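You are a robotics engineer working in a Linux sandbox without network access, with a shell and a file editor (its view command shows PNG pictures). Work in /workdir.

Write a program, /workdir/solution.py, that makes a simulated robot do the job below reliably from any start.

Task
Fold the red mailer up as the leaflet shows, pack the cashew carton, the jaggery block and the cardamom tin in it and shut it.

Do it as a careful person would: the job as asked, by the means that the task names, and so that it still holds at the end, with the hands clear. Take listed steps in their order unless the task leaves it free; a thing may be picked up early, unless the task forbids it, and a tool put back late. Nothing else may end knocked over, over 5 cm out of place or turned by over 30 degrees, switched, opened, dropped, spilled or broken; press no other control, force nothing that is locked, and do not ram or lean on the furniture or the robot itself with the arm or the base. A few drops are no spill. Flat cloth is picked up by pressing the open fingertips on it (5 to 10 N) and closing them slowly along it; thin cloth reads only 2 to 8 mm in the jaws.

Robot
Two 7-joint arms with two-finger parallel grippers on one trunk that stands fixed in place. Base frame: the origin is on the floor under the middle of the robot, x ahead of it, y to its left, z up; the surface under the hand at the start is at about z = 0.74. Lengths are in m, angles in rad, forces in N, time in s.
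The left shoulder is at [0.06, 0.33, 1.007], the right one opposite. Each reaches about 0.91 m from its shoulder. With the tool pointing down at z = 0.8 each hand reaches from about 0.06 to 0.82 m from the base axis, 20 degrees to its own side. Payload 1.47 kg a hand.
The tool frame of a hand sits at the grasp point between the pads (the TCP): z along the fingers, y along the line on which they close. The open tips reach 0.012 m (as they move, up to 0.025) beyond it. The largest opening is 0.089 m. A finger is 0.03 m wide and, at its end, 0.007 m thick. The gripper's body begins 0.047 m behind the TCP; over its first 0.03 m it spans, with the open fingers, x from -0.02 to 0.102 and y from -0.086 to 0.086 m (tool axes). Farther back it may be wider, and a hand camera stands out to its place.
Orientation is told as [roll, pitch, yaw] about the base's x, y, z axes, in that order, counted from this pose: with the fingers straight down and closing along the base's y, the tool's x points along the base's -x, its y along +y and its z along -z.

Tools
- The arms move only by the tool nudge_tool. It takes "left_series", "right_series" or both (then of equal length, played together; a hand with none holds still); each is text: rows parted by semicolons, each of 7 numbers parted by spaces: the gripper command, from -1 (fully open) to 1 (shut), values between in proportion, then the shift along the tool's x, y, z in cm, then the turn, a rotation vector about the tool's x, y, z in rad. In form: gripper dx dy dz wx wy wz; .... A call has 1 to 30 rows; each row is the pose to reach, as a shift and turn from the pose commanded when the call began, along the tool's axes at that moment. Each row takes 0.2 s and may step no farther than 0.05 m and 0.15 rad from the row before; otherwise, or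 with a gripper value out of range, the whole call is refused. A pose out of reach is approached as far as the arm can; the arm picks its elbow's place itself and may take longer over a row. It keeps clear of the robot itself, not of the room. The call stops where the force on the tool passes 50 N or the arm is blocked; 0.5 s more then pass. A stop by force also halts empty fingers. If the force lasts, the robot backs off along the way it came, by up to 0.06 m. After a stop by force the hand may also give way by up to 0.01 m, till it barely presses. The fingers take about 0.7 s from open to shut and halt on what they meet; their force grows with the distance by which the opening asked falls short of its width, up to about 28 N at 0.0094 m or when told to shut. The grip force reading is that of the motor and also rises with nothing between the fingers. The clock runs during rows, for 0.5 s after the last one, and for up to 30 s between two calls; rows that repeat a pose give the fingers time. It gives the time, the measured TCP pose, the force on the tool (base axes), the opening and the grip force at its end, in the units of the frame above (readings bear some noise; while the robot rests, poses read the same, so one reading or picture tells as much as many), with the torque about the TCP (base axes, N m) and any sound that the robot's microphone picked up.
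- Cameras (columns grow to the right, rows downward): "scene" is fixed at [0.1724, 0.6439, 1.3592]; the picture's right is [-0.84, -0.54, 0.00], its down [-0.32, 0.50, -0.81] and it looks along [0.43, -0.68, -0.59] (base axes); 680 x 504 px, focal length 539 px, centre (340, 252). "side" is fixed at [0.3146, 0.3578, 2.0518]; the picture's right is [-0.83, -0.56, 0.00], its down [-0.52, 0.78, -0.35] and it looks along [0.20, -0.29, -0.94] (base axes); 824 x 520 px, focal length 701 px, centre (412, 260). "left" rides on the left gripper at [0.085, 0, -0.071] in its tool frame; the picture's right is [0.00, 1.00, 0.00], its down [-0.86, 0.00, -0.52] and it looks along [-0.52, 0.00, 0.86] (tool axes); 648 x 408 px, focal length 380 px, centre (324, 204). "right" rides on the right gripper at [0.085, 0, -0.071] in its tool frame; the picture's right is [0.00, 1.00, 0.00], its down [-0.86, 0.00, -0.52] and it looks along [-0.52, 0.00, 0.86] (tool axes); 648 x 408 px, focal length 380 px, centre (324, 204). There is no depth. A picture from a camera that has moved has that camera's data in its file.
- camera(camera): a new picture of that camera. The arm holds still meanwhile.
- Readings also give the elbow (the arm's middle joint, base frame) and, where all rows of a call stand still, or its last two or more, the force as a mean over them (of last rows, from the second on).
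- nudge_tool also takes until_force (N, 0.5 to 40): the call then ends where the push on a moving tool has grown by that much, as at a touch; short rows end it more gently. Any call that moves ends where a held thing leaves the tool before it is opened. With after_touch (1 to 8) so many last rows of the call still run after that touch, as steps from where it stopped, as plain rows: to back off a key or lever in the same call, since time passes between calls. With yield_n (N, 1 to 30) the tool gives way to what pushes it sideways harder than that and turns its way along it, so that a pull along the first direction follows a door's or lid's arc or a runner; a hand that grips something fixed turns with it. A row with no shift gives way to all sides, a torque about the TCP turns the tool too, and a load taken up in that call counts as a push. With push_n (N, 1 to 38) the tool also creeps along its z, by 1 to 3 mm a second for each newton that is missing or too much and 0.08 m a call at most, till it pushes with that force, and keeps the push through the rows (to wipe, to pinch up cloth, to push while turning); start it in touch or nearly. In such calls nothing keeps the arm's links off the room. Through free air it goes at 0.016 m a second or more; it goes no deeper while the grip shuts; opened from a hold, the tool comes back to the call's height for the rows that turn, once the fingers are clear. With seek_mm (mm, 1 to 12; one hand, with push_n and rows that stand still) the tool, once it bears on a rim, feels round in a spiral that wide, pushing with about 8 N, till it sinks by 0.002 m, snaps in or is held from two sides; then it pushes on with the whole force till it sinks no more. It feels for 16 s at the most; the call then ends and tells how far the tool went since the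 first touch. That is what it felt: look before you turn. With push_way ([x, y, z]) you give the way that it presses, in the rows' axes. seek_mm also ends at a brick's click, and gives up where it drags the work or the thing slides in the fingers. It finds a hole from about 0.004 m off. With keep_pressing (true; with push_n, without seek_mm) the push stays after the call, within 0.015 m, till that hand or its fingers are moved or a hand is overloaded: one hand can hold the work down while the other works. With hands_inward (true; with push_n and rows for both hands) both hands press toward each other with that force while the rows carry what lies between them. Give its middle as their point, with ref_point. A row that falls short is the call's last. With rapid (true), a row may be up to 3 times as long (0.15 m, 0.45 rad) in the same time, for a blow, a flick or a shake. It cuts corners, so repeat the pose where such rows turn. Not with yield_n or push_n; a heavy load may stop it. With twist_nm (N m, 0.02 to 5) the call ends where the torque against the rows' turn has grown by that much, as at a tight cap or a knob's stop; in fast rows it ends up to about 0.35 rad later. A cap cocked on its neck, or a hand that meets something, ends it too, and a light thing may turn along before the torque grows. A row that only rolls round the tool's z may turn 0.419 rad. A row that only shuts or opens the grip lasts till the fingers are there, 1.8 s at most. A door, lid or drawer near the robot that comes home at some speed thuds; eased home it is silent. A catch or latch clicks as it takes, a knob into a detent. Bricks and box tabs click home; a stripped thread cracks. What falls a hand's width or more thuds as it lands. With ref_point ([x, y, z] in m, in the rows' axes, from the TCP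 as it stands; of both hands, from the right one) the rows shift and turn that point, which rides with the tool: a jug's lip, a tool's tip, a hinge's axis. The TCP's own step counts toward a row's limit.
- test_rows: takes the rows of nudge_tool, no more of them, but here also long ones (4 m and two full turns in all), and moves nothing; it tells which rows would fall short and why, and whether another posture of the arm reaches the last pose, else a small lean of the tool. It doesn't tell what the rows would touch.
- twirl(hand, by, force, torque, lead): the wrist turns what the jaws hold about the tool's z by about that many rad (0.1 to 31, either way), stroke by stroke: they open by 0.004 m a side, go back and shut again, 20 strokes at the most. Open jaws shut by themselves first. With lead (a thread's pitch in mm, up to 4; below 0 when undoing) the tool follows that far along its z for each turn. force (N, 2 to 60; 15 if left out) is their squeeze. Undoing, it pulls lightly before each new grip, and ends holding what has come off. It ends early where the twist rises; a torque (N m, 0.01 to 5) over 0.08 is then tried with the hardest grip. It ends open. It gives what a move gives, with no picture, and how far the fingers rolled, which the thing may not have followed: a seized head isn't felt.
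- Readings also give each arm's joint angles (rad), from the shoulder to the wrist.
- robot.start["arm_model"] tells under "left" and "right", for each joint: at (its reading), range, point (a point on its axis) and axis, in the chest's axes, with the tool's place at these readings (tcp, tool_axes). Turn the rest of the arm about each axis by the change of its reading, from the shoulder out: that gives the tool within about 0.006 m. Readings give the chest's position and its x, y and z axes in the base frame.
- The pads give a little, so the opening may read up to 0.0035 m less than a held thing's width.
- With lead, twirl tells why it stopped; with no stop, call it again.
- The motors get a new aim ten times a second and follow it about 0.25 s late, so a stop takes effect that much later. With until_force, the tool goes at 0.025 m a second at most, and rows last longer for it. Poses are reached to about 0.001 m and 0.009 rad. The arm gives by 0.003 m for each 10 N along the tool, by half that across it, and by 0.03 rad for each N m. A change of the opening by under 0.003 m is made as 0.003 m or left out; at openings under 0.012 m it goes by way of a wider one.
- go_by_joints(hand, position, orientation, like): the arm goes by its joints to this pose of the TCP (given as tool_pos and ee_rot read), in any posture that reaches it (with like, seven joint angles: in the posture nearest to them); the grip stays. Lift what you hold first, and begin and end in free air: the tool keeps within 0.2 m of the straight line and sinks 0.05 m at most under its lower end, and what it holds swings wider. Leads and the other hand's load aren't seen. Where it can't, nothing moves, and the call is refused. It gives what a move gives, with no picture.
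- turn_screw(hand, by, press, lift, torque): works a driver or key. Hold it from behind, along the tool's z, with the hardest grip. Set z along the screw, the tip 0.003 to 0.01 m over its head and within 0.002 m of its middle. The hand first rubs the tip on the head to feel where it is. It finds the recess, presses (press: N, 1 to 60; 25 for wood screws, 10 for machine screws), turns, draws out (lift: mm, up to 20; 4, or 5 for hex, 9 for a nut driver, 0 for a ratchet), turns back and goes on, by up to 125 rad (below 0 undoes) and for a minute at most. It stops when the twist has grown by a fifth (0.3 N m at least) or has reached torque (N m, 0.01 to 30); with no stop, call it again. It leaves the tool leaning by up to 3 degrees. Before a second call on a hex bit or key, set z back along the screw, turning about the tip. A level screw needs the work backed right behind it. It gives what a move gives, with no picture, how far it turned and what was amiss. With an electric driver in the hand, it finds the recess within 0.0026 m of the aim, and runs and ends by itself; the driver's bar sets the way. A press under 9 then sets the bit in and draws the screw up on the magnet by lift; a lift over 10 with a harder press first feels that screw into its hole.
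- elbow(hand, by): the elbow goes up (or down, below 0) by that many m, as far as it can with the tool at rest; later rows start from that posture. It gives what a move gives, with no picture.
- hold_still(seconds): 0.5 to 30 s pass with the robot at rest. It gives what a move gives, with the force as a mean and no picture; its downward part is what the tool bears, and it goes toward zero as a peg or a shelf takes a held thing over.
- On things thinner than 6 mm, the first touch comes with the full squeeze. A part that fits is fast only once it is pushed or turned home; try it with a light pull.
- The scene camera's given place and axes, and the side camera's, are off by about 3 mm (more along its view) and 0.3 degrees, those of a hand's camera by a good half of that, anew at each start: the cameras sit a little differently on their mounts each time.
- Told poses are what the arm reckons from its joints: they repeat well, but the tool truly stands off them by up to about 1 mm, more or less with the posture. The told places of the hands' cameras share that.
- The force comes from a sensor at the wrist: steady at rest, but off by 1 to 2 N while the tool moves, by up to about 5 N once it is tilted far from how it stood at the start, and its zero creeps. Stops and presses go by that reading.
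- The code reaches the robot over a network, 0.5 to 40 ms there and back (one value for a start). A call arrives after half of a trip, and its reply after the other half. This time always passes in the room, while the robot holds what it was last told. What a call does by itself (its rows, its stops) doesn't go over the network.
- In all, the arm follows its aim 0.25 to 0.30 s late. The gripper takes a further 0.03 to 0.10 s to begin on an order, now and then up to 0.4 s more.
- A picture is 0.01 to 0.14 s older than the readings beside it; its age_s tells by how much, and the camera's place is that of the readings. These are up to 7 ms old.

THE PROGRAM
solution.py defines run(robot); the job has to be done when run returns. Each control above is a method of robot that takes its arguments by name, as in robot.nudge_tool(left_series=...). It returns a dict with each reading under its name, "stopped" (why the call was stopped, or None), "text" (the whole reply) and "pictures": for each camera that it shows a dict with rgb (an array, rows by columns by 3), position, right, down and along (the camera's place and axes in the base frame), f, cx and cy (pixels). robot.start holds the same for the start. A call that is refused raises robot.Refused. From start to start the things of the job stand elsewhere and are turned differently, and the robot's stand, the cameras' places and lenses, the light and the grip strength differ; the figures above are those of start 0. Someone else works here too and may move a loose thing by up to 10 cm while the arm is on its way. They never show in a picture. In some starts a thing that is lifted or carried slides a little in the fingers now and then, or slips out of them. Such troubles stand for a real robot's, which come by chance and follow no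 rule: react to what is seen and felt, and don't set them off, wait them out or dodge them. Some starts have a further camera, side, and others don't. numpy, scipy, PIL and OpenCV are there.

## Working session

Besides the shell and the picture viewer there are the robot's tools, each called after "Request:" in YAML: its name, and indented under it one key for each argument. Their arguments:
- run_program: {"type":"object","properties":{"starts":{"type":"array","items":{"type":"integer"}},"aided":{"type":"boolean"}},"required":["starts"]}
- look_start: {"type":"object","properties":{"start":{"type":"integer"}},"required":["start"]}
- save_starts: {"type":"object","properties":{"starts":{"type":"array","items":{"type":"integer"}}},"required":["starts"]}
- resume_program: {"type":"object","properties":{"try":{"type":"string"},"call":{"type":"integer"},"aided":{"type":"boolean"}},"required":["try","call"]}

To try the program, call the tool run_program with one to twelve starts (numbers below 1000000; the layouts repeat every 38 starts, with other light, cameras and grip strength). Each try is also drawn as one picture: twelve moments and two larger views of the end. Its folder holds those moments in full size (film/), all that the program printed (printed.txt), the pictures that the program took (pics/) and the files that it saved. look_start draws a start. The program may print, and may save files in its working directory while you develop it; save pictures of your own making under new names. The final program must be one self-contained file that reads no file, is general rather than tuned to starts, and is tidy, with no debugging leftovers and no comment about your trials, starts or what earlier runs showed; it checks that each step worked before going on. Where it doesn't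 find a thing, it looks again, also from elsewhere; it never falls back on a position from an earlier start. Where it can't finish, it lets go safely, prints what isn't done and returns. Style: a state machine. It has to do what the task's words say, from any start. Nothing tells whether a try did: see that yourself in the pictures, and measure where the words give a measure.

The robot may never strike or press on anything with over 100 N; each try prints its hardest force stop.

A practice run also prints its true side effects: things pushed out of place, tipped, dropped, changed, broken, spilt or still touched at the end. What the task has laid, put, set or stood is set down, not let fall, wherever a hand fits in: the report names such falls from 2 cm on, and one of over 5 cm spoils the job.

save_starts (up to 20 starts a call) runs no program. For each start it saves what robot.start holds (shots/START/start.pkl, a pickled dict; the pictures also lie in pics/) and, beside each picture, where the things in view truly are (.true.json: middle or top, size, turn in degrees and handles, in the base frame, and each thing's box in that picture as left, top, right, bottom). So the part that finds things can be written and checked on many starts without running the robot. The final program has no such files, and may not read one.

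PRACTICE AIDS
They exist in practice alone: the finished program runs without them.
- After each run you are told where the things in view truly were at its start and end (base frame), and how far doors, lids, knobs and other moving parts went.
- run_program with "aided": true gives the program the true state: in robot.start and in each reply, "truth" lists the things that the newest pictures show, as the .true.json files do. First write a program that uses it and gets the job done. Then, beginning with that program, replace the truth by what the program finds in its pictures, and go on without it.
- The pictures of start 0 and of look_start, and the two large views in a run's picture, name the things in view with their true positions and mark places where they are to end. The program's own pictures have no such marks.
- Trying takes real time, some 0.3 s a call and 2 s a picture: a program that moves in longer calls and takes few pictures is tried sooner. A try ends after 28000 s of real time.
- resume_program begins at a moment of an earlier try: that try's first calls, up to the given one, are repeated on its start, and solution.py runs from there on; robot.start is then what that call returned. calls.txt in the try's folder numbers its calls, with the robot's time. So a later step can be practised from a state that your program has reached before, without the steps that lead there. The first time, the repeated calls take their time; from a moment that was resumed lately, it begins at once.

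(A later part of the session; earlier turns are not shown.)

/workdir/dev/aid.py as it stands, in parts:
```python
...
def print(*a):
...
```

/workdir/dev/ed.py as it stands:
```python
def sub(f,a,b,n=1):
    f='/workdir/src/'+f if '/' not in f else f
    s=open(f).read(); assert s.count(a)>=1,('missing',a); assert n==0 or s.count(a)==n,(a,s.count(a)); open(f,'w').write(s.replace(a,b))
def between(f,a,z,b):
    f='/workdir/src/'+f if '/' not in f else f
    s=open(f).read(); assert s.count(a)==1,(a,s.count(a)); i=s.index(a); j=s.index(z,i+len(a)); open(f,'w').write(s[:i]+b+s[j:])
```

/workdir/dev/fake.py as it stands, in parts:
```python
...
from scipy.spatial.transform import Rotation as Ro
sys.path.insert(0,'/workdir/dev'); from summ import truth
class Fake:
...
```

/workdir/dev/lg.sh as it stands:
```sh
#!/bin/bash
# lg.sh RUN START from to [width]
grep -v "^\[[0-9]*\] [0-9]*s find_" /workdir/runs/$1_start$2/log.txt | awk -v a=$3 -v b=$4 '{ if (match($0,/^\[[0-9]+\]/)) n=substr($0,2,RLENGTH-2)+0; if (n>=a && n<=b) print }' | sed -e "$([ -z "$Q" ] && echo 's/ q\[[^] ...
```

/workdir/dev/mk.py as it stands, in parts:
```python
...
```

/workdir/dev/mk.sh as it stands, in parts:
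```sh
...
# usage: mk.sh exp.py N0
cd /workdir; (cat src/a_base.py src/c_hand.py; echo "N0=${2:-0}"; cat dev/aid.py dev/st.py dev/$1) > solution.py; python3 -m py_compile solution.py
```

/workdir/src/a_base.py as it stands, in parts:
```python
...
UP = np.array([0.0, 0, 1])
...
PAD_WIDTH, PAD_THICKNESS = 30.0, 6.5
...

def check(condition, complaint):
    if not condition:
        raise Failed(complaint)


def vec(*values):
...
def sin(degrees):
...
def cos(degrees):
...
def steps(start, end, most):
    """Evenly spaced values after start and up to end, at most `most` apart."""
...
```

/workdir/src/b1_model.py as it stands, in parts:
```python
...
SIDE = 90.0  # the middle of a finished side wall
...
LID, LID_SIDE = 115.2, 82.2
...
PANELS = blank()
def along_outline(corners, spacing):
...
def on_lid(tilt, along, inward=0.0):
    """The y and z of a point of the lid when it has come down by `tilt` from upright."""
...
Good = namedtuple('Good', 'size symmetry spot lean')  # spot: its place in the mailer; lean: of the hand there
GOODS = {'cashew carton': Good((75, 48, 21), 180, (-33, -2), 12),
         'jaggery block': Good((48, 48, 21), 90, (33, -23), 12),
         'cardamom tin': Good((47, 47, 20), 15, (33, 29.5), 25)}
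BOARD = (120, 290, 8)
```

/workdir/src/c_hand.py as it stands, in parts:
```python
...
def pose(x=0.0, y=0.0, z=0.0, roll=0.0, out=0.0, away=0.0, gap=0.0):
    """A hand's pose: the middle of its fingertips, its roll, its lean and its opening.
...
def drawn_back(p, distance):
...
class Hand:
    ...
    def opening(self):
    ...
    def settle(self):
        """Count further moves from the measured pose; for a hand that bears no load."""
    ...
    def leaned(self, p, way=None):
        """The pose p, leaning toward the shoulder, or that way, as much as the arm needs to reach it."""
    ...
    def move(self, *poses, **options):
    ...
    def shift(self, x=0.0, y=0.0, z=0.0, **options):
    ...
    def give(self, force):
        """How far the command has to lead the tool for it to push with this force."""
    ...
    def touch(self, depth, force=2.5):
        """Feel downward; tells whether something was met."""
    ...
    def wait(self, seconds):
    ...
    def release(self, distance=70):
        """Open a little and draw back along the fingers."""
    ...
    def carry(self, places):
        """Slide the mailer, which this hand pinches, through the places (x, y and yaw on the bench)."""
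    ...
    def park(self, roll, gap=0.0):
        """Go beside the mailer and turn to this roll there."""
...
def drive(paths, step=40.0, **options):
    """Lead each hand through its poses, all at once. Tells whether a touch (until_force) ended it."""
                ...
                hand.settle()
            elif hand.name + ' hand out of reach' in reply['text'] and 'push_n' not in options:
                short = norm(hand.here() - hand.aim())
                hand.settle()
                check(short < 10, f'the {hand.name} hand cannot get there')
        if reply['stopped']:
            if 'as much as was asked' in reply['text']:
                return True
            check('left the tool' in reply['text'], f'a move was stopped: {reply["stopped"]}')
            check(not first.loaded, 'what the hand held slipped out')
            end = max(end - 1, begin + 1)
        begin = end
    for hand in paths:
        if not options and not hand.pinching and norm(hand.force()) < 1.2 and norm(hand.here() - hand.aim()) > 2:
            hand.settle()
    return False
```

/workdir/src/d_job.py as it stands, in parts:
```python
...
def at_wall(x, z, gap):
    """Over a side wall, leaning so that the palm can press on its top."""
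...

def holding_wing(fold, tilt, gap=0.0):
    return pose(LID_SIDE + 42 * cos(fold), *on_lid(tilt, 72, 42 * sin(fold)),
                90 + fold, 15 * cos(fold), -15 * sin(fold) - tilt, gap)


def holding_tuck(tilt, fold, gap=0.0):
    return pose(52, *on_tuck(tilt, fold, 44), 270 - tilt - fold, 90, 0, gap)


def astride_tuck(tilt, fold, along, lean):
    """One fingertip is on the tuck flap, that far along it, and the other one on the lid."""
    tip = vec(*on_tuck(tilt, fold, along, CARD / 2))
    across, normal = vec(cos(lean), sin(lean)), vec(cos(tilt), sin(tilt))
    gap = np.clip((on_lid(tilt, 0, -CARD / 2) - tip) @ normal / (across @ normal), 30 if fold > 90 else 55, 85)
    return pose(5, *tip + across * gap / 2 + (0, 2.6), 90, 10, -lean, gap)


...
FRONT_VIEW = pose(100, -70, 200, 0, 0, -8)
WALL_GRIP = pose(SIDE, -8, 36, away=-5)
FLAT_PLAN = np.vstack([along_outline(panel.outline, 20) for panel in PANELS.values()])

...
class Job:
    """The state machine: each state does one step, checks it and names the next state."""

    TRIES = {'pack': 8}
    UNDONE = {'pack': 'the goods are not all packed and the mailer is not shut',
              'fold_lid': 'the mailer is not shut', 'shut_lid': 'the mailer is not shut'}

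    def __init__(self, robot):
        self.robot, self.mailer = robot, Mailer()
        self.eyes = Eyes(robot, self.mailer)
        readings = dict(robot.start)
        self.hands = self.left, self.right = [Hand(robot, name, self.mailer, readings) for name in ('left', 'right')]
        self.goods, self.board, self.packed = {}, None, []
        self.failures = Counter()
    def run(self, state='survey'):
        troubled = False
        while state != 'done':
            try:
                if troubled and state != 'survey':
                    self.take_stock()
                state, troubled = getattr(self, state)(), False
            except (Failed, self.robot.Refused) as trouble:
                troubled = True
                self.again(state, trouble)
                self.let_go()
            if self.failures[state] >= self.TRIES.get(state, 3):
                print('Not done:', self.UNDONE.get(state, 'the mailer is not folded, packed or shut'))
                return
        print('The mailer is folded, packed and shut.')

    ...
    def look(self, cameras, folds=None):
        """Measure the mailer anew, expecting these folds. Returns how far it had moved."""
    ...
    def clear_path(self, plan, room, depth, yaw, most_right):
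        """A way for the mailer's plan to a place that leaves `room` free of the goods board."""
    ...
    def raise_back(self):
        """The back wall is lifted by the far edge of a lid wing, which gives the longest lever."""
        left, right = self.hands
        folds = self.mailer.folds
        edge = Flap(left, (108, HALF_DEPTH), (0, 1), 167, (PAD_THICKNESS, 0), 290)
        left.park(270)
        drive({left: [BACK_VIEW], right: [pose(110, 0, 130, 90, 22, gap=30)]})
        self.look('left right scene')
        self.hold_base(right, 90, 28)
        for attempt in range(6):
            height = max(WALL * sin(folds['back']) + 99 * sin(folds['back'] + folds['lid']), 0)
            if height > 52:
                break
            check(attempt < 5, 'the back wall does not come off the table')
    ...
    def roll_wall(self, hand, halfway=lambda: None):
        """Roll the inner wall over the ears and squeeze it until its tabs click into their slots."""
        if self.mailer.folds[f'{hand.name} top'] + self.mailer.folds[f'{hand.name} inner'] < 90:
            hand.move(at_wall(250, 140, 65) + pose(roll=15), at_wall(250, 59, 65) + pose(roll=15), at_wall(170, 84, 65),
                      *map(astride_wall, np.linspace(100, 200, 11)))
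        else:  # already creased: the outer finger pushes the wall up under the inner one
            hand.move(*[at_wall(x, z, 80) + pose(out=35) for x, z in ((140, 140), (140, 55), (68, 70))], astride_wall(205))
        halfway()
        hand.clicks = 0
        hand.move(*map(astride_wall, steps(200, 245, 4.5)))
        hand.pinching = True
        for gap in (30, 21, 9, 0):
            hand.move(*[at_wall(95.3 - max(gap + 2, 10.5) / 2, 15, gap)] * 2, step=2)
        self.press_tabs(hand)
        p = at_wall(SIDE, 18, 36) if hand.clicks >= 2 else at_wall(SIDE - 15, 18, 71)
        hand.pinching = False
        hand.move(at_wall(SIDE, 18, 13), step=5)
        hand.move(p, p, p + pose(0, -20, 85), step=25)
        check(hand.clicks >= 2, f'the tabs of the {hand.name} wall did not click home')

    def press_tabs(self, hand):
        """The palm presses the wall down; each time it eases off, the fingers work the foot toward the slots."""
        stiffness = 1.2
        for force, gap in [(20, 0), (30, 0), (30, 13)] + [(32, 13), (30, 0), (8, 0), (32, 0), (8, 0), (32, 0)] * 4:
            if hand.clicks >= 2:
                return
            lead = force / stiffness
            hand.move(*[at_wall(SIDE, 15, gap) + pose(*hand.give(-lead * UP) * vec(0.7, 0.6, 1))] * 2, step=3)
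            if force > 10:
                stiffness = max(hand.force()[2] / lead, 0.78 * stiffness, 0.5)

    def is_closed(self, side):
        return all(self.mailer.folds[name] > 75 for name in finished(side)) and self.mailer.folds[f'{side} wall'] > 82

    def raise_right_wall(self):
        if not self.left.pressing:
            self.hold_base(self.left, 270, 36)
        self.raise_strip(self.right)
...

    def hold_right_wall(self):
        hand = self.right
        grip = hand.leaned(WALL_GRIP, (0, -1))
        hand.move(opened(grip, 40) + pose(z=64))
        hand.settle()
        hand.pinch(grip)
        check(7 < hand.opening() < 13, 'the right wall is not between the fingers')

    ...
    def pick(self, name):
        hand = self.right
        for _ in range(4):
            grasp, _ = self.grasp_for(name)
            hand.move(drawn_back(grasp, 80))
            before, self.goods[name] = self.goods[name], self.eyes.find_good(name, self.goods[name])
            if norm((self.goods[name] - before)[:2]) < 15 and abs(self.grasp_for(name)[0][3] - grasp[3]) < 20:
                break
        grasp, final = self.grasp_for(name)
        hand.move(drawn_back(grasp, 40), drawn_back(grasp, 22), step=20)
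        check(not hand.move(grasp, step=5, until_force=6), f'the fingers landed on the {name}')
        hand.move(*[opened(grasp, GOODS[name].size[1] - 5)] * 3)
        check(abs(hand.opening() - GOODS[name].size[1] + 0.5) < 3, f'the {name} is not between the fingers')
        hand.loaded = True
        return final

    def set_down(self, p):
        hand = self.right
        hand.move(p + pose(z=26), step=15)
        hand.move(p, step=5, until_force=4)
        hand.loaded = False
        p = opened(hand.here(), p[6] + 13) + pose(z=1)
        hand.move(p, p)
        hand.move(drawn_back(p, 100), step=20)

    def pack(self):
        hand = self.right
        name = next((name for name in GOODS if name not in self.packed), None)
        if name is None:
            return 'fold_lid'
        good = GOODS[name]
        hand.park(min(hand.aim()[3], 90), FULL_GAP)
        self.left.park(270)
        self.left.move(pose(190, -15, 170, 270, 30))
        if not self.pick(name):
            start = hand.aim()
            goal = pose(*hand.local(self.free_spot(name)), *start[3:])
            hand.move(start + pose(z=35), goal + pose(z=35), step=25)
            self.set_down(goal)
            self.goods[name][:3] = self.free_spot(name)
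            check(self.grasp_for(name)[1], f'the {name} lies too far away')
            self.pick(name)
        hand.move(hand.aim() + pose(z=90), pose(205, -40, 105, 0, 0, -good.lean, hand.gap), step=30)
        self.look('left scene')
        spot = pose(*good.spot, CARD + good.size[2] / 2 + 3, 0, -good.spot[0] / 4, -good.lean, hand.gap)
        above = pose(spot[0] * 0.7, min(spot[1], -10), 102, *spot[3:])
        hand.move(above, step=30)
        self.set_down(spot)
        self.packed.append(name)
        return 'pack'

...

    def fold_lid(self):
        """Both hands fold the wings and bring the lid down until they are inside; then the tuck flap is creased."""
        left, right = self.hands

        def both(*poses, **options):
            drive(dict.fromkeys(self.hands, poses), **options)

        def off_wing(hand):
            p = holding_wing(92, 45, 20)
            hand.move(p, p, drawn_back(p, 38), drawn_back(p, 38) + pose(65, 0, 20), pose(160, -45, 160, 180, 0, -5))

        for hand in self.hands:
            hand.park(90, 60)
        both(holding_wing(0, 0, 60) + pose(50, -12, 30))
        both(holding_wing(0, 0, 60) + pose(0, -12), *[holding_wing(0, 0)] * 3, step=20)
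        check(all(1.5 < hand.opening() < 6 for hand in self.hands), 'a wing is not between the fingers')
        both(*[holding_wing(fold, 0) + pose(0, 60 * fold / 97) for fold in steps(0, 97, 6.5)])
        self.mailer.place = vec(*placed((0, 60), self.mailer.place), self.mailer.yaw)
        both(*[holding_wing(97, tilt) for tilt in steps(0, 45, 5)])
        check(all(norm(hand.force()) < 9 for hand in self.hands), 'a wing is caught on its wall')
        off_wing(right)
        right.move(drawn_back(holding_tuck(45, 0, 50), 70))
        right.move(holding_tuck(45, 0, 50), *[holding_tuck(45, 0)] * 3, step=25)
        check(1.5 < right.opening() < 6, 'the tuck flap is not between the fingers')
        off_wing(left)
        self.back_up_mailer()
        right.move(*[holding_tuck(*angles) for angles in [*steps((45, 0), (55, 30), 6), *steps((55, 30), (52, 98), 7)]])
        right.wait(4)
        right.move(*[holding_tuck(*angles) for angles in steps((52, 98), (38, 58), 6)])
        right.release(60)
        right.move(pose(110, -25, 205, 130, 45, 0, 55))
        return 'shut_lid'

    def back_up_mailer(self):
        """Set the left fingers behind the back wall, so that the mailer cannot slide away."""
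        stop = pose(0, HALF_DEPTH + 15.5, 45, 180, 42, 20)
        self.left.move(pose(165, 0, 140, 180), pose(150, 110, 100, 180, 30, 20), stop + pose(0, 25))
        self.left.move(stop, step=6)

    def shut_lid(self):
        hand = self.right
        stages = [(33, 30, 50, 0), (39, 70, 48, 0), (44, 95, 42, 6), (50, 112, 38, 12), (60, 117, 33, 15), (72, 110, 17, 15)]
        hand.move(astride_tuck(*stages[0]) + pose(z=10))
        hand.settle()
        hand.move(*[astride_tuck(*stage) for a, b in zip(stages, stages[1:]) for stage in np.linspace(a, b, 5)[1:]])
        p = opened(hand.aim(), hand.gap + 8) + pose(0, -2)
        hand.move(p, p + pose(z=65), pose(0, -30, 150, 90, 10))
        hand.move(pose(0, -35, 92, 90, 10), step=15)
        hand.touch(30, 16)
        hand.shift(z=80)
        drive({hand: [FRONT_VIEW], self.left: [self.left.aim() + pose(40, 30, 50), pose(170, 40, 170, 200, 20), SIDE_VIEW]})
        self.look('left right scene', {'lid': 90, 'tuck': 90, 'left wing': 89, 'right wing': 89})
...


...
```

```bash
cd /workdir && dev/lg.sh 049 24 244 333 215 | grep -v "park<\|pick<" | sed 's/<pack//; s/<fold_lid//'
```

```text
[246] 456s pack r[204.4 -39.5 106.][0 0 -12] F[-0.3 0.6 -0.5] w47.1
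[249] 458s pack r[-23. -11.1 101.8][0 8 -12] F[0.2 0.6 -0.5] w47.1
[250] 460s set_down r[-33. -2.9 41.9][0 8 -12] F[-0.2 0.6 -0.9] w47.1 cas[-32 -4 48]1
[251] 462s set_down r[-33.4 -2.7 16.7][0 8 -12] F[0.2 0.3 -0.6] w47.1 cas[-32 -3 22]1
[252] 463s set_down r[-33.8 -3.7 17.1][0 8 -12] F[0. 0.5 -0.3] w56.4 cas[-33 -4 13]2
[253] 464s set_down r[-19. -24.7 113.4][-1 8 -12] F[0.2 0.5 -0.6] w56.4
## >> pack [253] 464s
[258] 472s pack l[190.7 -15.6 169.1][270 30 0] F[0.4 -1.4 0.3] w0.0
[264] 482s pack r[204.7 -40.3 105.5][0 0 -12] F[0.5 0.4 -1.4] w48.0
[267] 485s pack r[23.6 -22.1 101.9][0 -8 -12] F[0. 0.5 -1.1] w48.0
[268] 487s set_down r[34.4 -22.5 41.7][0 -8 -12] F[0.3 0.4 -1.1] w48.0 jag[34 -22 46]-1
[269] 489s set_down r[33.8 -21.9 16.5][0 -8 -12] F[0. 0.4 -1.1] w48.0 jag[33 -22 21]-1
[270] 490s set_down r[34.2 -20.6 16.5][0 -8 -12] F[0. 0.4 -0.4] w56.4 jag[34 -22 13]-0
[271] 491s set_down r[20. -42. 114.][0 -8 -12] F[-0.2 0.4 -0.8] w56.4
## >> pack [271] 491s
[276] 500s pack l[190.9 -15.1 169.6][270 30 0] F[0.3 -0.8 0.5] w0.0
[282] 508s pack r[204.9 -40.3 105.3][0 0 -25] F[0.3 0.1 -0.7] w46.8
[285] 510s pack r[23.7 -8.8 102.3][0 -8 -25] F[0.1 0.4 -0.7] w46.8
[286] 511s set_down r[33.9 29.9 41.4][0 -8 -25] F[0. 0.4 -0.9] w46.8 car[34 29 44]-31
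[287] 513s set_down r[33.5 29.6 15.1][0 -8 -25] F[0.1 0.1 -1.3] w46.8 car[33 29 18]-31
[288] 514s set_down r[34. 30. 15.7][0 -8 -25] F[-0.1 0.2 -0.6] w55.2 car[34 29 13]-30
[289] 516s set_down r[20.2 -11.9 104.1][0 -8 -25] F[-0.2 0.2 -0.3] w55.2
## >> pack [289] 516s
## >> fold_lid [289] 516s
[295] 530s both l[175.6 45.9 170.9][90 15 0] F[0.1 -1.1 0.5] w60.0 r[175. 47.7 170.7][90 15 0] F[0. 0.5 -0.4] w58.5
[296] 532s both l[125.3 57.7 141.][90 15 0] F[-1.4 -0.5 0.9] w2.7 r[124.5 59.7 140.7][90 15 0] F[-1.6 0.1 -0.5] w2.7 m[1 1 1] cas[-34 -3 14]1 L=-0
[297] 536s both l[77.7 76.3 141.2][187 -2 -15] F[-3.1 -0.7 0.4] w3.3 r[76.8 78.3 140.7][187 -2 -15] F[-3.4 0.2 -0.5] w3.3 m[0 61 1] cas[-34 -5 14]0 jag[33 -26 14]-1 car[34 27 14]-30 rW=97 lW=96
[298] 538s both l[78.3 -21.5 91.2][187 -2 -61] F[-1.2 0.7 0.9] w3.3 r[77. -20.9 91.7][187 -2 -59] F[-1.8 -0.2 0.2] w3.3 m[0 2 0] tilt1 jag[33 -28 14]-1 car[33 24 14]-30 B=92 L=43
[299] 541s off_wing r[160.7 -44.5 159.7][180 0 -5] F[0.1 0.1 -0.4] w0.0 m[-1 0 0] rW=88
[300] 545s fold_lid r[122.1 -53.1 181.7][225 90 0] F[0.8 0.1 -0.4] w50.1 m[-1 0 0]
[301] 547s fold_lid r[52.9 -52.9 182.2][225 90 0] F[1.6 0.6 2.4] w3.3 m[-1 0 0]
[302] 550s off_wing l[160.6 -46.2 159.8][180 0 -5] F[-0.1 -1. 0.5] w0.0 m[-1 0 0] cas[-35 -6 13]0 car[34 25 13]-30 lW=88
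[303] 553s back_up_mailer l[1.8 98.7 45.4][180 42 20] F[-0.2 -0.7 1.2] w0.0 m[-1 0 0]
[304] 555s back_up_mailer l[1.9 73.9 45.7][180 42 20] F[0.2 1.1 0.7] w0.0 m[-2 -1 1]
[305] 559s fold_lid r[52.8 -55.1 100.6][120 90 1] F[1.2 -4.4 0.9] w3.3 m[-2 0 1] jag[34 -29 13]-0 L=52 K=96
[306] 564s wait m[-2 0 1]
[307] 566s fold_lid r[52.1 -55.6 156.][174 90 0] F[0. -1.2 1.8] w3.3 m[-2 -1 1] L=36 K=59
[308] 568s release r[112.7 -55. 156.][174 90 0] F[0.1 0.7 -0.4] w22.8 m[-2 -2 1]
[309] 570s fold_lid r[110.4 -23.8 204.5][130 45 0] F[0.3 0.1 0.1] w55.2 m[-2 -2 1]
## >> shut_lid [309] 570s
[310] 572s shut_lid r[5.4 -19.7 201.6][90 10 0] F[0. 0.2 -0.3] w55.2 m[-2 -2 1] K=55
[311] 578s shut_lid r[4.6 -32.4 98.8][90 10 -16] F[-0.8 0.5 4.6] w32.7 m[0 -7 -1] cas[-36 -8 13]-1 car[35 23 13]-30 L=64 K=131
[312] 579s shut_lid r[0.7 -29.4 153.4][90 10 0] F[1.6 -1.5 2.5] w0.0 m[1 -5 -1] jag[34 -31 13]-1 L=44 K=71
[313] 580s shut_lid r[-0.2 -33.7 93.7][90 10 0] F[-1. 0.6 1.9] w0.0 m[-1 -2 -1] L=76
[314] 584s touch<shut_lid r[0.2 -34.8 76.5][90 10 0] F[-0.4 -0.1 1.7] w0.0 TOUCH m[-1 -2 0] cas[-38 -6 13]-1 L=87 K=47
[315] 584s shut_lid r[0.8 -34.4 156.][90 10 0] F[-0.1 0.2 -0.3] w0.0 m[-1 -2 -1] L=62 K=56
[316] 589s shut_lid l[125.8 -16.4 150.8][270 25 0] F[0.1 -1. 0.4] w0.0 r[99.6 -68.9 199.3][0 0 -8] F[0.1 0.2 -0.1] w0.0 m[-1 -2 -1]
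## shut_lid: the lid is not down
[320] 591s release<let_go r[101.4 -73. 244.2][-1 0 -8] F[0.1 0.5 -0.7] w20.1
[321] 592s let_go r[101.8 -72.4 244.6][-1 0 -8] F[0. 0.4 -0.6] w20.1
[322] 593s let_go r[225.4 -39.6 150.][-1 0 -8] F[0.2 0.2 -0.2] w20.1
[323] 595s release<let_go l[143.4 -16. 191.6][271 25 0] F[-0. -1.2 0.2] w20.1
[324] 596s let_go l[143.5 -16. 191.6][271 25 0] F[-0. -0.9 0.5] w20.1
[325] 597s let_go l[224.4 -40. 150.5][271 25 0] F[-0. -1.3 0.4] w20.1
[326] 599s rearrange<take_stock l[145.2 -151.2 270.][177 0 0] F[-0.1 -1. 0.4] w20.1
[327] 603s rearrange<take_stock r[433.7 -188.6 270.1][184 0 0] F[0.2 0.6 0.1] w20.1
[330] 606s take_stock l[129.9 -10.9 290.1][266 0 0] F[0.2 -1.6 0.3] w0.0 r[128.3 -27.3 290.1][274 0 0] F[0.4 0.7 0.] w0.0
## >> shut_lid [333] 606s
```

```bash
cd /workdir && Q=1 dev/lg.sh 049 34 274 290 420; echo; Q=1 dev/lg.sh 049 24 290 298 260
```

```text
[274] 489s park<fold_lid l[225.1 -40.5 149.9][270 30 0] F[0.5 -0.5 -1.1] w0.0 q[0.4 -0.2 -0.8 2.4 0.4 1.1 1.]
[275] 494s park<fold_lid l[225.3 -41.2 149.6][127 6 0] F[0.6 -0.5 -0.5] w47.6 q[0.8 -0.4 -0.9 2.5 -0.3 1. -0.8]
[276] 495s park<fold_lid l[225.4 -40.3 149.9][90 0 0] F[0.1 -0.3 -0.5] w60.0 q[0.9 -0.5 -0.9 2.5 -0.4 1. -1.3]
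[277] 498s park<fold_lid r[223.9 -40.1 151.][0 -8 -25] F[0.2 0.3 -0.2] w55.3 q[-1.2 0.2 2. 2.4 -0.9 0.8 -1.9]
[278] 502s rearrange<untwist r[431.6 -130.7 270.3][184 0 0] F[0.1 -0.2 0.] w55.3 q[0.1 -0.5 0. 2.3 0. 1.3 0.1]
[279] 505s park<fold_lid r[224.3 -41.2 150.1][90 0 0] F[0.2 -0.2 0.] w58.5 q[0.5 0.1 0.1 2.1 0. 0.9 -1.1]
[280] 506s both<fold_lid l[173.5 46.6 171.6][90 15 0] F[0.7 -0.8 -0.6] w60.0 q[1.5 -0.2 -1.5 2.2 0.1 1. -1.6] r[174.1 46.3 171.1][90 15 0] F[0.4 0.4 -0.2] w58.5 q[0.4 0.3 0.1 1.8 0.3 0.9 -1.3]
[281] 508s both<fold_lid l[123.7 57.9 140.8][90 15 0] F[0.1 -0.2 -0.8] w3.2 q[1.9 -0.3 -1.8 2.2 0. 0.9 -1.5] r[123.5 58.4 142.7][90 15 0] F[-1.2 -1.2 2.7] w3.2 q[0.4 0.4 0.1 1.7 0.2 0.9 -1.2] m[1 -1 0] cas[-34 -2 14]-1
[282] 512s both<fold_lid l[77.3 76.3 141.][187 -2 -15] F[1. -0.8 1.6] w3.2 q[1.7 0.6 -1.6 2.2 0.8 0.8 -0.1] r[76.8 76.1 142.9][187 -2 -15] F[-0.1 -1.5 1.9] w3.2 q[1. 0.5 -0.3 1.6 -0.1 0.9 0.8] m[-1 55 -1] tilt2 cas[-35 -8 16]-1 jag[33 -33 16]-0 car[33 24 14]-12 B=87 L=3 lW=98 rW=96
[283] 514s both<fold_lid l[77.6 -22.6 90.5][187 -2 -60] F[5. 1.9 -1.3] w2.7 q[1.3 0.5 -0.7 2.8 0.5 -1. 0.5] r[76.8 -22.6 92.6][187 -2 -59] F[0.3 1. 2.8] w3.2 q[2. 1. -1.3 2.1 -1.1 0. 2.3] m[-1 1 -1] tilt1 cas[-35 -10 15]-1 jag[33 -33 14]-0 B=91 L=44
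[284] 518s off_wing<fold_lid r[159.1 -46.1 159.8][180 0 -5] F[0.2 -0.3 -0.2] w0.0 q[1.3 0.3 -0.7 1.9 0.2 1. 0.4] m[0 2 0] rW=88
[285] 521s fold_lid r[122.1 -54.3 183.3][225 90 0] F[1. 2.9 -0.6] w50.3 q[0.6 0.5 -0.5 2.1 1.8 1.7 -0.2] m[0 2 0]
[286] 524s fold_lid r[52. -53.8 183.8][225 90 0] F[0.3 3.5 1.7] w3.2 q[0.7 0.6 -0.4 2.1 1.9 1.6 -0.2] m[1 2 0] car[34 22 13]-11
[287] 527s off_wing<fold_lid l[159.3 -46.5 159.5][180 0 -5] F[0.5 -0.2 -0.3] w0.0 q[2.3 -0.6 -1.8 1.8 2.4 -1.2 -2.4] m[0 1 1] cas[-35 -9 13]-2 lW=88
[288] 529s back_up_mailer<fold_lid l[157.2 52.5 120.2][180 14 10] F[-0.1 -0.9 -0.3] w0.0 q[2.8 -1.3 -2.1 0.6 2.4 -1.7 -2.9] !!left hand OOR: row 5 (row 5: joint 6 at its end; short by 0.015 m and 0.07 rad) m[0 2 1] jag[33 -34 13]-1
## fold_lid: the left hand cannot get there
[289] 530s release<let_go r[96.2 -54.5 183.1][225 90 0] F[0.8 2.4 -0.5] w22.8 q[0.7 0.5 -0.4 2.1 1.9 1.7 -0.2] m[1 2 0] lW=83 rW=83
[290] 531s let_go r[96.5 -54.6 182.7][225 90 0] F[1.3 2.5 -0.5] w22.8 q[0.7 0.5 -0.4 2.1 1.9 1.7 -0.2] m[1 2 0]

[290] 517s park<fold_lid l[225.3 -40.8 149.9][270 30 0] F[-0.1 -1.2 0.7] w0.0 q[0.5 -0.2 -0.9 2.4 0.4 1.1 1.1]
[291] 522s park<fold_lid l[225.7 -40.5 149.6][128 6 0] F[0.4 -1.2 0.7] w48.0 q[0.8 -0.5 -1. 2.5 -0.3 1. -0.7]
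[292] 523s park<fold_lid l[226.2 -40.6 150.][90 0 0] F[0.2 -1.1 0.4] w60.0 q[1. -0.5 -1. 2.5 -0.5 1. -1.2]
[293] 525s park<fold_lid r[225.3 -39.9 149.2][0 -8 -25] F[0.2 0.4 -0.4] w55.2 q[0.5 -0.1 0.2 2.4 -0.6 0.6 -2.1]
[294] 528s park<fold_lid r[225.7 -39.3 149.][90 0 0] F[0.2 0.6 -0.5] w58.5 q[0.4 0.1 0.1 2.1 -0. 0.9 -1.1]
[295] 530s both<fold_lid l[175.6 45.9 170.9][90 15 0] F[0.1 -1.1 0.5] w60.0 q[1.5 -0.4 -1.5 2.2 -0.1 1. -1.4] r[175. 47.7 170.7][90 15 0] F[0. 0.5 -0.4] w58.5 q[0.4 0.3 0.1 1.8 0.2 0.9 -1.3]
[296] 532s both<fold_lid l[125.3 57.7 141.][90 15 0] F[-1.4 -0.5 0.9] w2.7 q[1.8 -0.4 -1.7 2.2 -0.1 0.9 -1.4] r[124.5 59.7 140.7][90 15 0] F[-1.6 0.1 -0.5] w2.7 q[0.5 0.4 0.1 1.7 0.2 0.9 -1.2] m[1 1 1] cas[-34 -3 14]1 L=-0
[297] 536s both<fold_lid l[77.7 76.3 141.2][187 -2 -15] F[-3.1 -0.7 0.4] w3.3 q[1.1 0. -0.9 2.3 -0.2 0.6 0.5] r[76.8 78.3 140.7][187 -2 -15] F[-3.4 0.2 -0.5] w3.3 q[1. 0.5 -0.3 1.6 -0.1 0.9 0.8] m[0 61 1] cas[-34 -5 14]0 jag[33 -26 14]-1 car[34 27 14]-30 rW=97
[298] 538s both<fold_lid l[78.3 -21.5 91.2][187 -2 -61] F[-1.2 0.7 0.9] w3.3 q[1. -0. -0.7 2.7 -2.4 0.7 2.9] r[77. -20.9 91.7][187 -2 -59] F[-1.8 -0.2 0.2] w3.3 q[2. 1. -1.3 2.1 -0.9 -0. 2.2] m[0 2 0] tilt1 jag[33 -28 14]-1 car[33 24 14]-30 B=92 L=43
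```

```bash
cd /workdir && dev/lg.sh 049 9 260 297 220 | grep -v "let_go\|park<\|take_stock"; dev/lg.sh 049 9 390 407 200 | grep -v "let_go\|park<\|take_stock";  dev/lg.sh 049 9 446 472 400 | grep -o "^\[[0-9]*\]\| m\[.*" | tr '\n' ' '
```

```text
[260] 503s pack l[190.9 -13.1 170.9][270 30 0] F[0. -0.1 0.1] w0.0
[261] 504s pick<pack r[299.2 -36.5 95.6][3 -1 -12] F[-0.2 -0.5 0.7] w88.8
[263] 505s pick<pack r[300.1 -24.9 38.8][3 -1 -12] F[-0.3 -0.2 0.4] w88.8
[264] 507s pick<pack r[300.3 -19.9 17.4][3 -1 -12] F[-0. -0.4 0.6] w88.8
[265] 509s pick<pack r[300.1 -20.6 17.3][3 -1 -12] F[-0.2 -0.4 -0.6] w47.9
[266] 510s pack r[206. -39.7 104.1][0 0 -12] F[-0.1 -0.6 0.2] w42.2 !!heard: thud LEFTTOOL
## pack: what the hand held slipped out
## >> pack [280] 526s
[286] 537s pack l[190.5 -14.5 170.4][270 30 0] F[0.2 -0.1 0.1] w0.0
[287] 540s pick<pack r[298.2 -37.2 95.2][3 -1 -12] F[-0.1 -0.3 0.2] w88.8
[289] 541s pick<pack r[212.2 -75.8 93.1][10 -2 -12] F[-0.3 -0.3 0.1] w88.8
[291] 542s pick<pack r[214.6 -63.9 35.8][10 -2 -12] F[-0.1 0.1 0.5] w88.8
[292] 544s pick<pack r[215.1 -59.3 13.7][10 -2 -12] F[-0.4 -0.2 0.3] w88.8
[293] 545s pick<pack r[215.4 -59.7 14.8][10 -2 -12] F[-0.2 -0.4 -0.4] w50.8
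## pack: the jaggery block is not between the fingers
[391] 678s pick<pack r[209.7 -66.9 35.4][6 -1 -12] F[-0.8 -0.3 0.6] w88.8
[392] 680s pick<pack r[210.8 -62.4 14.][6 -1 -12] F[-0.3 -0.3 0.] w88.8
[393] 681s pick<pack r[211.1 -62.2 14.1][6 -1 -12] F[-0.1 -0.1 0.1] w42.9
## pack: the jaggery block is not between the fingers
## >> pack [407] 697s
[446] [447] [448] [449] [450] [451] [452] [453]  m[0 0 -1] [454]  m[0 58 -1] cas[-36 -7 14]-0 jag[34 -29 14]-0 car[32 26 13]-16 rW=96 lW=97 [455] [456]  m[1 1 0] rW=88 [457]  m[1 1 0] jag[33 -31 14]0 [458]  m[1 0 0] [459]  m[1 0 0] lW=88 [460]  m[1 0 1] [461]  m[1 0 1] [462]  m[1 1 0] tilt1 L=52 K=96 [463]  m[1 1 0] tilt1 [464]  m[1 0 0] jag[33 -32 13]0 L=36 K=58 [465]  m[1 0 0] [466]  m[1 0 0] K=55 [467]  m[1 0 0] [468]  m[2 -7 -1] jag[35 -33 13]0 car[34 23 13]-16 L=63 K=128 [469]  m[1 -4 0] L=44 K=66 [470]  m[1 0 0] cas[-39 -6 13]-1 L=77 [471]  m[1 0 0] L=87 K=44 [472]  m[1 0 0] L=62 K=51 
```

```bash
cd /workdir && ls runs/049_start9/pics | sed -n '1,400p' | grep png | tr '\n' ' ' | cut -c1-1500; python3 - <<'EOF'
import pickle,glob
for f in sorted(glob.glob('/workdir/runs/049_start9/cam*.pkl')):
    d=pickle.load(open(f,'rb'))
    if 'find_good' in d['where']: print(f[-8:],{k:v for k,v in d['T']['jaggery block'].items() if k in('centre','yaw','tilt','size')})
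EOF
```

```text
000_left.png 000_right.png 000_scene.png 000_side.png 003_left.png 004_right.png 005_scene.png 006_side.png 010_left.png 011_right.png 012_scene.png 018_left.png 019_scene.png 039_left.png 040_right.png 041_scene.png 055_left.png 056_right.png 057_scene.png 074_left.png 075_scene.png 089_left.png 090_scene.png 105_left.png 106_scene.png 125_left.png 126_right.png 127_scene.png 149_left.png 150_right.png 151_scene.png 172_left.png 173_right.png 174_scene.png 218_left.png 219_right.png 220_scene.png 242_left.png 243_right.png 244_scene.png 266_left.png 267_right.png 268_scene.png 279_right.png 284_left.png 285_scene.png 297_right.png 311_scene.png 312_side.png 314_left.png 315_right.png 316_scene.png 324_right.png 326_right.png 339_scene.png 340_side.png 342_left.png 343_right.png 344_scene.png 352_right.png 365_scene.png 366_side.png 368_left.png 369_right.png 370_scene.png 378_right.png 390_scene.png 391_side.png 393_left.png 394_right.png 395_scene.png 403_right.png 415_scene.png 416_side.png 418_left.png 419_right.png 420_scene.png 428_right.png 440_scene.png 441_side.png 443_left.png 444_right.png 445_scene.png 453_right.png 455_right.png 460_left.png 461_scene.png 473_right.png 478_left.png 479_scene.png 514_left.png 515_right.png 516_scene.png 525_scene.png 526_side.png 528_left.png 529_right.png 530_scene.png 539_left.png 540_right.png 541_scene.png 550_scene.png 551_side.png 553_left.png 554_right.png 555_scene.png 564_left.png 565_right.png 566_scene.png 
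0244.pkl {'centre': [0.48, -0.17, 0.758], 'size': [0.048, 0.048, 0.021], 'yaw': -89.0, 'tilt': 0}
0262.pkl {'centre': [0.48, -0.17, 0.758], 'size': [0.048, 0.048, 0.021], 'yaw': -89.0, 'tilt': 0}
0288.pkl {'centre': [0.437, -0.089, 0.755], 'size': [0.048, 0.048, 0.021], 'yaw': -96.0, 'tilt': 11}
0290.pkl {'centre': [0.437, -0.089, 0.755], 'size': [0.048, 0.048, 0.021], 'yaw': -96.0, 'tilt': 11}
0315.pkl {'centre': [0.437, -0.089, 0.755], 'size': [0.048, 0.048, 0.021], 'yaw': -96.0, 'tilt': 11}
0340.pkl {'centre': [0.435, -0.088, 0.755], 'size': [0.048, 0.048, 0.021], 'yaw': -96.0, 'tilt': 12}
0365.pkl {'centre': [0.434, -0.085, 0.755], 'size': [0.048, 0.048, 0.021], 'yaw': -95.0, 'tilt': 11}
0390.pkl {'centre': [0.433, -0.084, 0.755], 'size': [0.048, 0.048, 0.021], 'yaw': -92.0, 'tilt': 11}
0415.pkl {'centre': [0.501, -0.051, 0.75], 'size': [0.048, 0.048, 0.021], 'yaw': -85.0, 'tilt': 0}
0417.pkl {'centre': [0.501, -0.051, 0.75], 'size': [0.048, 0.048, 0.021], 'yaw': -85.0, 'tilt': 0}
0435.pkl {'centre': [0.459, 0.095, 0.753], 'size': [0.048, 0.048, 0.021], 'yaw': -86.0, 'tilt': 0}
```

```bash
cd /workdir && cat > /tmp/e.py <<'EOF'
import sys; sys.path.insert(0,'/workdir/dev')
from ed import *
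J='d_job.py'
sub('a_base.py','''def check(condition''','''class Stopped(Failed):
    """A move ran into something."""


def check(condition''')
sub('c_hand.py',"""            check('left the tool' in reply['text'], f'a move was stopped: {reply["stopped"]}')
""","""            if 'left the tool' not in reply['text']:
                raise Stopped(reply['stopped'])
""")
between(J,"        hand.clicks = 0\n","    def is_closed",'''        hand.clicks = 0
        hand.move(*map(astride_wall, steps(200, 245, 4.5)))
        hand.pinching = True
        for gap in (30, 21, 9, 0):
            hand.move(*[at_wall(95.3 - max(gap + 2, 10.5) / 2, 15, gap)] * 2, step=2)
        self.press_tabs(hand)
        hand.pinching = False
        hand.move(at_wall(SIDE, 18, 13), step=5)
        p = at_wall(SIDE, 18, 36) if hand.clicks >= 2 else at_wall(SIDE - 15, 18, 71)
        hand.move(p, p, p + pose(0, -20, 85), step=25)
        check(hand.clicks >= 2, f'the tabs of the {hand.name} wall did not click home')

    def press_tabs(self, hand):
        """The palm presses the wall down while the fingers work its foot to and fro over the slots."""
        stiffness = 1.2
        wiggle = [(36, 10.3), (36, 7), (38, 10.3), (38, 7), (38, 0), (38, 13), (40, 7), (40, 10.3), (10, 7), (36, 7)]
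        for force, gap in [(20, 7), (28, 7), (34, 7)] + 4 * wiggle:
            if hand.clicks >= 2:
                return
            lead = force / stiffness
            try:
                hand.move(*[at_wall(SIDE, 15, gap) + pose(*hand.give(-lead * UP) * vec(0.7, 0.6, 1))] * 2, step=3)
            except Stopped:
                stiffness *= 1.2
            else:
                if force > 10:
                    stiffness = max(hand.force()[2] / lead, 0.8 * stiffness, 0.5)

''')
between(J,"def holding_wing(","def holding_tuck",'''def holding_wing(fold, tilt, gap=0.0):
    return pose(LID_SIDE + 42 * cos(fold), *on_lid(tilt, 76, 42 * sin(fold)),
                90 + fold, 15 * cos(fold), -12 * sin(fold) - tilt, gap)


''')
sub(J,"return pose(5, *tip + across * gap / 2 + (0, 2.6), 90, 10, -lean, gap)","return over_lid(*tip + across * gap / 2, lean, gap)")
sub(J,"def astride_tuck(",'''def over_lid(y, z, lean, gap):
    """With the fingers closing along the mailer's depth and their lower corners at this height."""
    return pose(14, y, z + PAD_WIDTH / 2 * sin(25), 90, 25, -lean, gap)


def astride_tuck(''')
sub(J,"""            return 'fold_lid'
        good""","""            return 'slide_away'
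        good""")
sub(J,"    def fold_lid(self):",'''    def slide_away(self):
        """Make room in front of the mailer for the wrists, which will come forward with the lid."""
        x, _, yaw = self.mailer.place
        self.right.park(0, 40)
        self.hold_right_wall(20)
        self.right.carry(self.clear_path(BOX_PLAN, BOX_PLAN, 565, yaw, x))
        self.right.release()
        return 'fold_lid'

    def fold_lid(self):''')
sub(J,"""    def hold_right_wall(self):
        hand = self.right
        grip = hand.leaned(WALL_GRIP, (0, -1))""","""    def hold_right_wall(self, lean=5):
        hand = self.right
        grip = hand.leaned(pose(SIDE, -8, 36, away=-lean), (0, -1))""")
sub(J,"WALL_GRIP = pose(SIDE, -8, 36, away=-5)\n","BOX_PLAN = along_outline(PANELS['base'].outline, 20)\n")
between(J,"        def off_wing(hand):","    def back_up_mailer",'''        def off_wing(hand):
            p = holding_wing(92, tilt, 20)
            hand.move(p, p, drawn_back(p, 34), drawn_back(p, 34) + pose(65, 0, 20), pose(190, -30, 170, 180, 0, -5))
            hand.park(180)

        for hand in self.hands:
            hand.park(90, 60)
        both(holding_wing(0, 0, 60) + pose(50, -12, 30))
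        self.look('left right')
        both(holding_wing(0, 0, 60) + pose(0, -12), *[holding_wing(0, 0)] * 3, step=20)
        check(all(1.5 < hand.opening() < 6 for hand in self.hands), 'a wing is not between the fingers')
        both(*[holding_wing(fold, 0) for fold in steps(0, 97, 6.5)])
        both(*[holding_wing(97, angle) for angle in steps(0, tilt, 5)])
        check(all(norm(hand.force()) < 9 for hand in self.hands), 'a wing is caught on its wall')
        off_wing(right)
        right.move(drawn_back(holding_tuck(tilt, 0, 50), 70))
        right.move(holding_tuck(tilt, 0, 50), *[holding_tuck(tilt, 0)] * 3, step=25)
        check(1.5 < right.opening() < 6, 'the tuck flap is not between the fingers')
        off_wing(left)
        self.back_up_mailer()
        right.move(*[holding_tuck(*angles) for angles in [*steps((tilt, 0), (55, 30), 5), *steps((55, 30), (52, 98), 7)]])
        right.wait(4)
        right.move(*[holding_tuck(*angles) for angles in steps((52, 98), (38, 58), 6)])
        right.release(60)
        right.move(pose(110, -25, 205, 130, 45, 0, 55))
        return 'shut_lid'

''')
sub(J,"""        left, right = self.hands

        def both""","""        left, right = self.hands
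        tilt = 35

        def both""")
between(J,"    def shut_lid(self):","        drive({hand: [FRONT_VIEW], self.left",'''    def shut_lid(self):
        """One finger bends the tuck flap in behind the front wall while the other brings the lid down."""
        hand = self.right
        stages = [(33, 30, 50, 0), (39, 70, 48, 0), (44, 95, 42, 6), (50, 112, 38, 12), (60, 117, 33, 12), (72, 110, 18, 6)]
        hand.move(astride_tuck(*stages[0]) + pose(z=10))
        hand.settle()
        for a, b in zip(stages, stages[1:]):
            hand.move(*[astride_tuck(*stage) for stage in np.linspace(a, b, 5)[1:]])
        hand.move(over_lid(-44, 84, -2, 36), over_lid(-52, 84, -12, 44), step=4)
        hand.touch(22, 14)
        hand.shift(z=80)
''')
sub(J,"'fold_lid': 'the mailer is not shut', ","'slide_away': 'the mailer is not shut', 'fold_lid': 'the mailer is not shut', ")
sub(J,"check(abs(hand.opening() - GOODS[name].size[1] + 0.5) < 3,","check(-3.5 < hand.opening() - GOODS[name].size[1] < 7,")
sub(J,"""        hand.move(p + pose(z=26), step=15)
        hand.move(p, step=5, until_force=4)""","""        hand.move(p + pose(z=26), step=15)
        hand.move(p - pose(z=12), step=4, until_force=3)""")
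sub('b1_model.py',"(33, -23), 12","(33, -20), 12")
sub('b1_model.py',"(33, 29.5), 25","(33, 31), 25")
sub('b1_model.py',"(-33, -2), 12","(-33, 2), 12")
EOF
python3 /tmp/e.py && python3 dev/mk.py true && timeout 550 python3 dev/fake.py $(seq 0 37) 2>&1 | sed 's/>> [a-z_]* \[[0-9]*\] [0-9]*s//g; s/end F.*//; s/  */ /g; s/bulge 0//g; s/\[[^]]*\]->//g; s/The mailer is folded, packed and shut//' | cut -c1-220
```

```text
1014 lines
0 [-110. 497. 0.]  [-80. 497. 4.]  [-80. 565. 4.]  4
1 [-280. 510. 0.]  [-220. 510. 4.]  [-220. 565. 4.]  4
2 [-150. 510. 0.]  [-210. 510. 4.]  cas cas jag jag [-210. 565. 4.]  4
3 [-210. 510. 0.]  [-200. 510. 4.]  [-200. 565. 4.]  4
4 [-270. 510. 0.] bulge -30 [-240. 510. 4.]  cas cas jag jag [-240. 565. 4.]  4
5 [-110. 490. 0.]  [-80. 490. 4.]  [-80. 565. 4.]  4
6 [-110. 480. 0.]  [-130. 480. 4.]  [-130. 565. 4.]  4
7 [-120. 480. 0.]  [-80. 480. 4.]  [-80. 565. 4.]  4
8 [-230. 510. 0.]  [-170. 510. 4.]  [-170. 565. 4.]  4
9 [-180. 480. 0.]  [-130. 480. 4.]  [-130. 565. 4.]  4
10 [-120. 480. 0.]  [-90. 480. 4.]  [-90. 565. 4.]  4
11 [-220. 510. 0.]  [-200. 510. 4.]  [-200. 565. 4.]  4
12 [-170. 510. 0.]  [-120. 510. 4.]  [-120. 565. 4.]  4
13 [-180. 510. 0.]  [-130. 510. 4.]  [-130. 565. 4.]  4
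14 [-110. 510. 0.]  [-80. 510. 4.]  [-80. 565. 4.]  4
15 [-110. 510. 0.]  [-100. 510. 4.]  [-100. 565. 4.]  4
16 [-170. 510. 0.]  [-220. 510. 4.]  [-220. 565. 4.]  4
17 [-140. 510. 0.]  [-90. 510. 4.]  [-90. 565. 4.]  4
18 [-110. 506. 0.]  [-80. 506. 4.]  [-80. 565. 4.]  4
19 [-110. 510. 0.]  [-80. 510. 4.]  cas cas [-80. 565. 4.]  4
20 [-160. 510. 0.]  [-150. 510. 4.]  [-150. 565. 4.]  4
21 [-190. 498. 0.]  [-130. 498. 4.]  [-130. 565. 4.]  4
22 [-190. 480. 0.]  [-130. 480. 4.]  [-130. 565. 4.]  4
23 [-110. 500. 0.]  [-80. 500. 4.]  [-80. 565. 4.]  4
24 [-210. 480. 0.]  [-150. 480. 4.]  [-150. 565. 4.]  4
25 [-110. 480. 0.]  [-80. 480. 4.]  [-80. 565. 4.]  4
26 [-110. 506. 0.]  [-80. 506. 4.]  [-80. 565. 4.]  4
27 [-110. 510. 0.]  [-80. 510. 4.]  [-80. 565. 4.]  4
28 [-130. 506. 0.]  [-150. 506. 4.]  [-150. 565. 4.]  4
29 [-110. 503. 0.]  [-80. 503. 4.]  [-80. 565. 4.]  4
30 [-260. 480. 0.]  [-210. 480. 4.]  [-210. 565. 4.]  4
31 [-110. 510. 0.]  [-80. 510. 4.]  [-80. 565. 4.]  4
32 [-140. 510. 0.] bulge -30 [-220. 510. 4.]  [-220. 565. 4.]  4
33 [-110. 480. 0.]  [-80. 480. 4.]  [-80. 565. 4.]  4
34 [-170. 480. 0.]  [-150. 480. 4.]  [-150. 565. 4.]  4
35 [-110. 480. 0.]  [-80. 480. 4.]  [-80. 565. 4.]  4
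36 [-160. 502. 0.]  [-130. 502. 4.]  [-130. 565. 4.]  4
37 [-130. 510. 0.]  [-90. 510. 4.]  [-90. 565. 4.]  4
```

```bash
cd /workdir && python3 dev/mk.py true from=runs/049_start24/state253.pkl
```

```text
1014 lines
```

Request:
resume_program:
  try: "049_start24"
  call: 253
  aided: true

```text
start 24: the program ran to its end; ended at 612 s after 83 calls; force stops 0; side effects: none; picture: runs/052_start24/film.png
truly, at the start (base frame, m): red mailer middle [0.433, 0.244, 0.741], turned -116.0 degrees; cashew carton middle [0.565, -0.194, 0.758], turned 65.0 degrees; red mailer inside top [0.436, 0.242, 0.743], turned -116.0 degrees; jaggery block middle [0.653, -0.229, 0.758], turned 72.0 degrees; cardamom tin middle [0.477, -0.158, 0.758], turned 68.0 degrees; red mailer right outer wall middle [0.377, 0.129, 0.741], turned to -0.0 degrees (shut 90.0, open 0.0); red mailer back wall middle [0.516, 0.203, 0.741], turned to -0.0 degrees (shut 90.0, open 0.0); goods board middle [0.565, -0.194, 0.744], turned 68.0 degrees; red mailer right back ear middle [0.464, 0.099, 0.741], turned to 0.0 degrees (shut 90.0, open 0.0); red mailer front wall middle [0.349, 0.285, 0.741], turned to 0.0 degrees (shut 90.0, open 0.0); red mailer right wall top middle [0.36, 0.096, 0.741], turned to 0.0 degrees (shut 90.0, open 0.0); red mailer right front ear middle [0.299, 0.18, 0.741], turned to -0.0 degrees (shut 90.0, open 0.0); red mailer right inner wall middle [0.344, 0.063, 0.741], turned to 0.0 degrees (shut 90.0, open 0.0); red mailer left outer wall middle [0.488, 0.358, 0.741], turned to -0.0 degrees (shut 90.0, open 0.0); red mailer lid middle [0.598, 0.163, 0.741], turned to -0.0 degrees (shut 90.0, open 0.0); red mailer left back ear middle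 [0.566, 0.308, 0.741], turned to 0.0 degrees (shut 90.0, open 0.0)
truly, at the end (base frame, m): red mailer middle [0.548, 0.152, 0.741], turned -85.0 degrees; cashew carton middle [0.532, 0.184, 0.753], turned -173.0 degrees; red mailer inside top [0.552, 0.152, 0.743], turned -85.0 degrees; jaggery block middle [0.521, 0.116, 0.753], turned 95.0 degrees; cardamom tin middle [0.577, 0.119, 0.753], turned 65.0 degrees; red mailer left wall top middle [0.54, 0.242, 0.81], turned to 84.0 degrees (shut 90.0, open 0.0); red mailer left lid wing middle [0.542, 0.234, 0.782], turned to 89.1 degrees (shut 90.0, open 0.0); red mailer left outer wall middle [0.54, 0.245, 0.776], turned to 89.6 degrees (shut 90.0, open 0.0); red mailer left inner wall middle [0.541, 0.238, 0.777], turned to 95.3 degrees (shut 90.0, open 0.0); red mailer left front ear middle [0.507, 0.239, 0.775], turned to 89.5 degrees (shut 90.0, open 0.0); red mailer left back ear middle [0.572, 0.244, 0.774], turned to 89.5 degrees (shut 90.0, open 0.0); red mailer right wall top middle [0.555, 0.062, 0.81], turned to 82.5 degrees (shut 90.0, open 0.0); red mailer lid middle [0.548, 0.152, 0.807], turned to 91.2 degrees (shut 90.0, open 0.0); red mailer right front ear middle [0.522, 0.059, 0.775], turned to 89.5 degrees (shut 90.0, open 0.0); red mailer right lid wing middle [0.556, 0.07, 0.782], turned to 89.1 degrees (shut 90.0, open 0.0); red mailer right inner wall middle [0.555, 0.066, 0.777], turned to 96.8 degrees (shut 90.0, open 0.0)
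truly, parts that move: red mailer right outer wall turns from 90 (shut) to 0 (open) degrees: -0 at the start, -0 to 90.5 on the way, 89.6 at the end; red mailer back wall turns from 90 (shut) to 0 (open) degrees: -0 at the start, -0 to 91.1 on the way, 91.1 at the end; red mailer right back ear turns from 90 (shut) to 0 (open) degrees: 0 at the start, -0.1 to 147.2 on the way, 89.5 at the end; red mailer front wall turns from 90 (shut) to 0 (open) degrees: 0 at the start, 0 to 139.1 on the way, 89.2 at the end; red mailer right wall top turns from 90 (shut) to 0 (open) degrees: 0 at the start, -2.7 to 86.9 on the way, 82.5 at the end; red mailer right front ear turns from 90 (shut) to 0 (open) degrees: -0 at the start, -8.5 to 152.7 on the way, 89.5 at the end; red mailer right inner wall turns from 90 (shut) to 0 (open) degrees: 0 at the start, 0 to 138.2 on the way, 96.8 at the end; red mailer left outer wall turns from 90 (shut) to 0 (open) degrees: -0 at the start, -0 to 90.5 on the way, 89.6 at the end
>> pack [253] 464s
>> pack [271] 491s
>> pack [289] 517s
>> slide_away [289] 517s
>> fold_lid [295] 529s
>> shut_lid [322] 591s
The mailer is folded, packed and shut.
end F=89 B=92 lfe=90 lbe=90 lO=90 rfe=90 rbe=90 rO=89 rT=82 rI=97 L=91 rW=89 lT=84 lI=95 lW=89 K=88
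```

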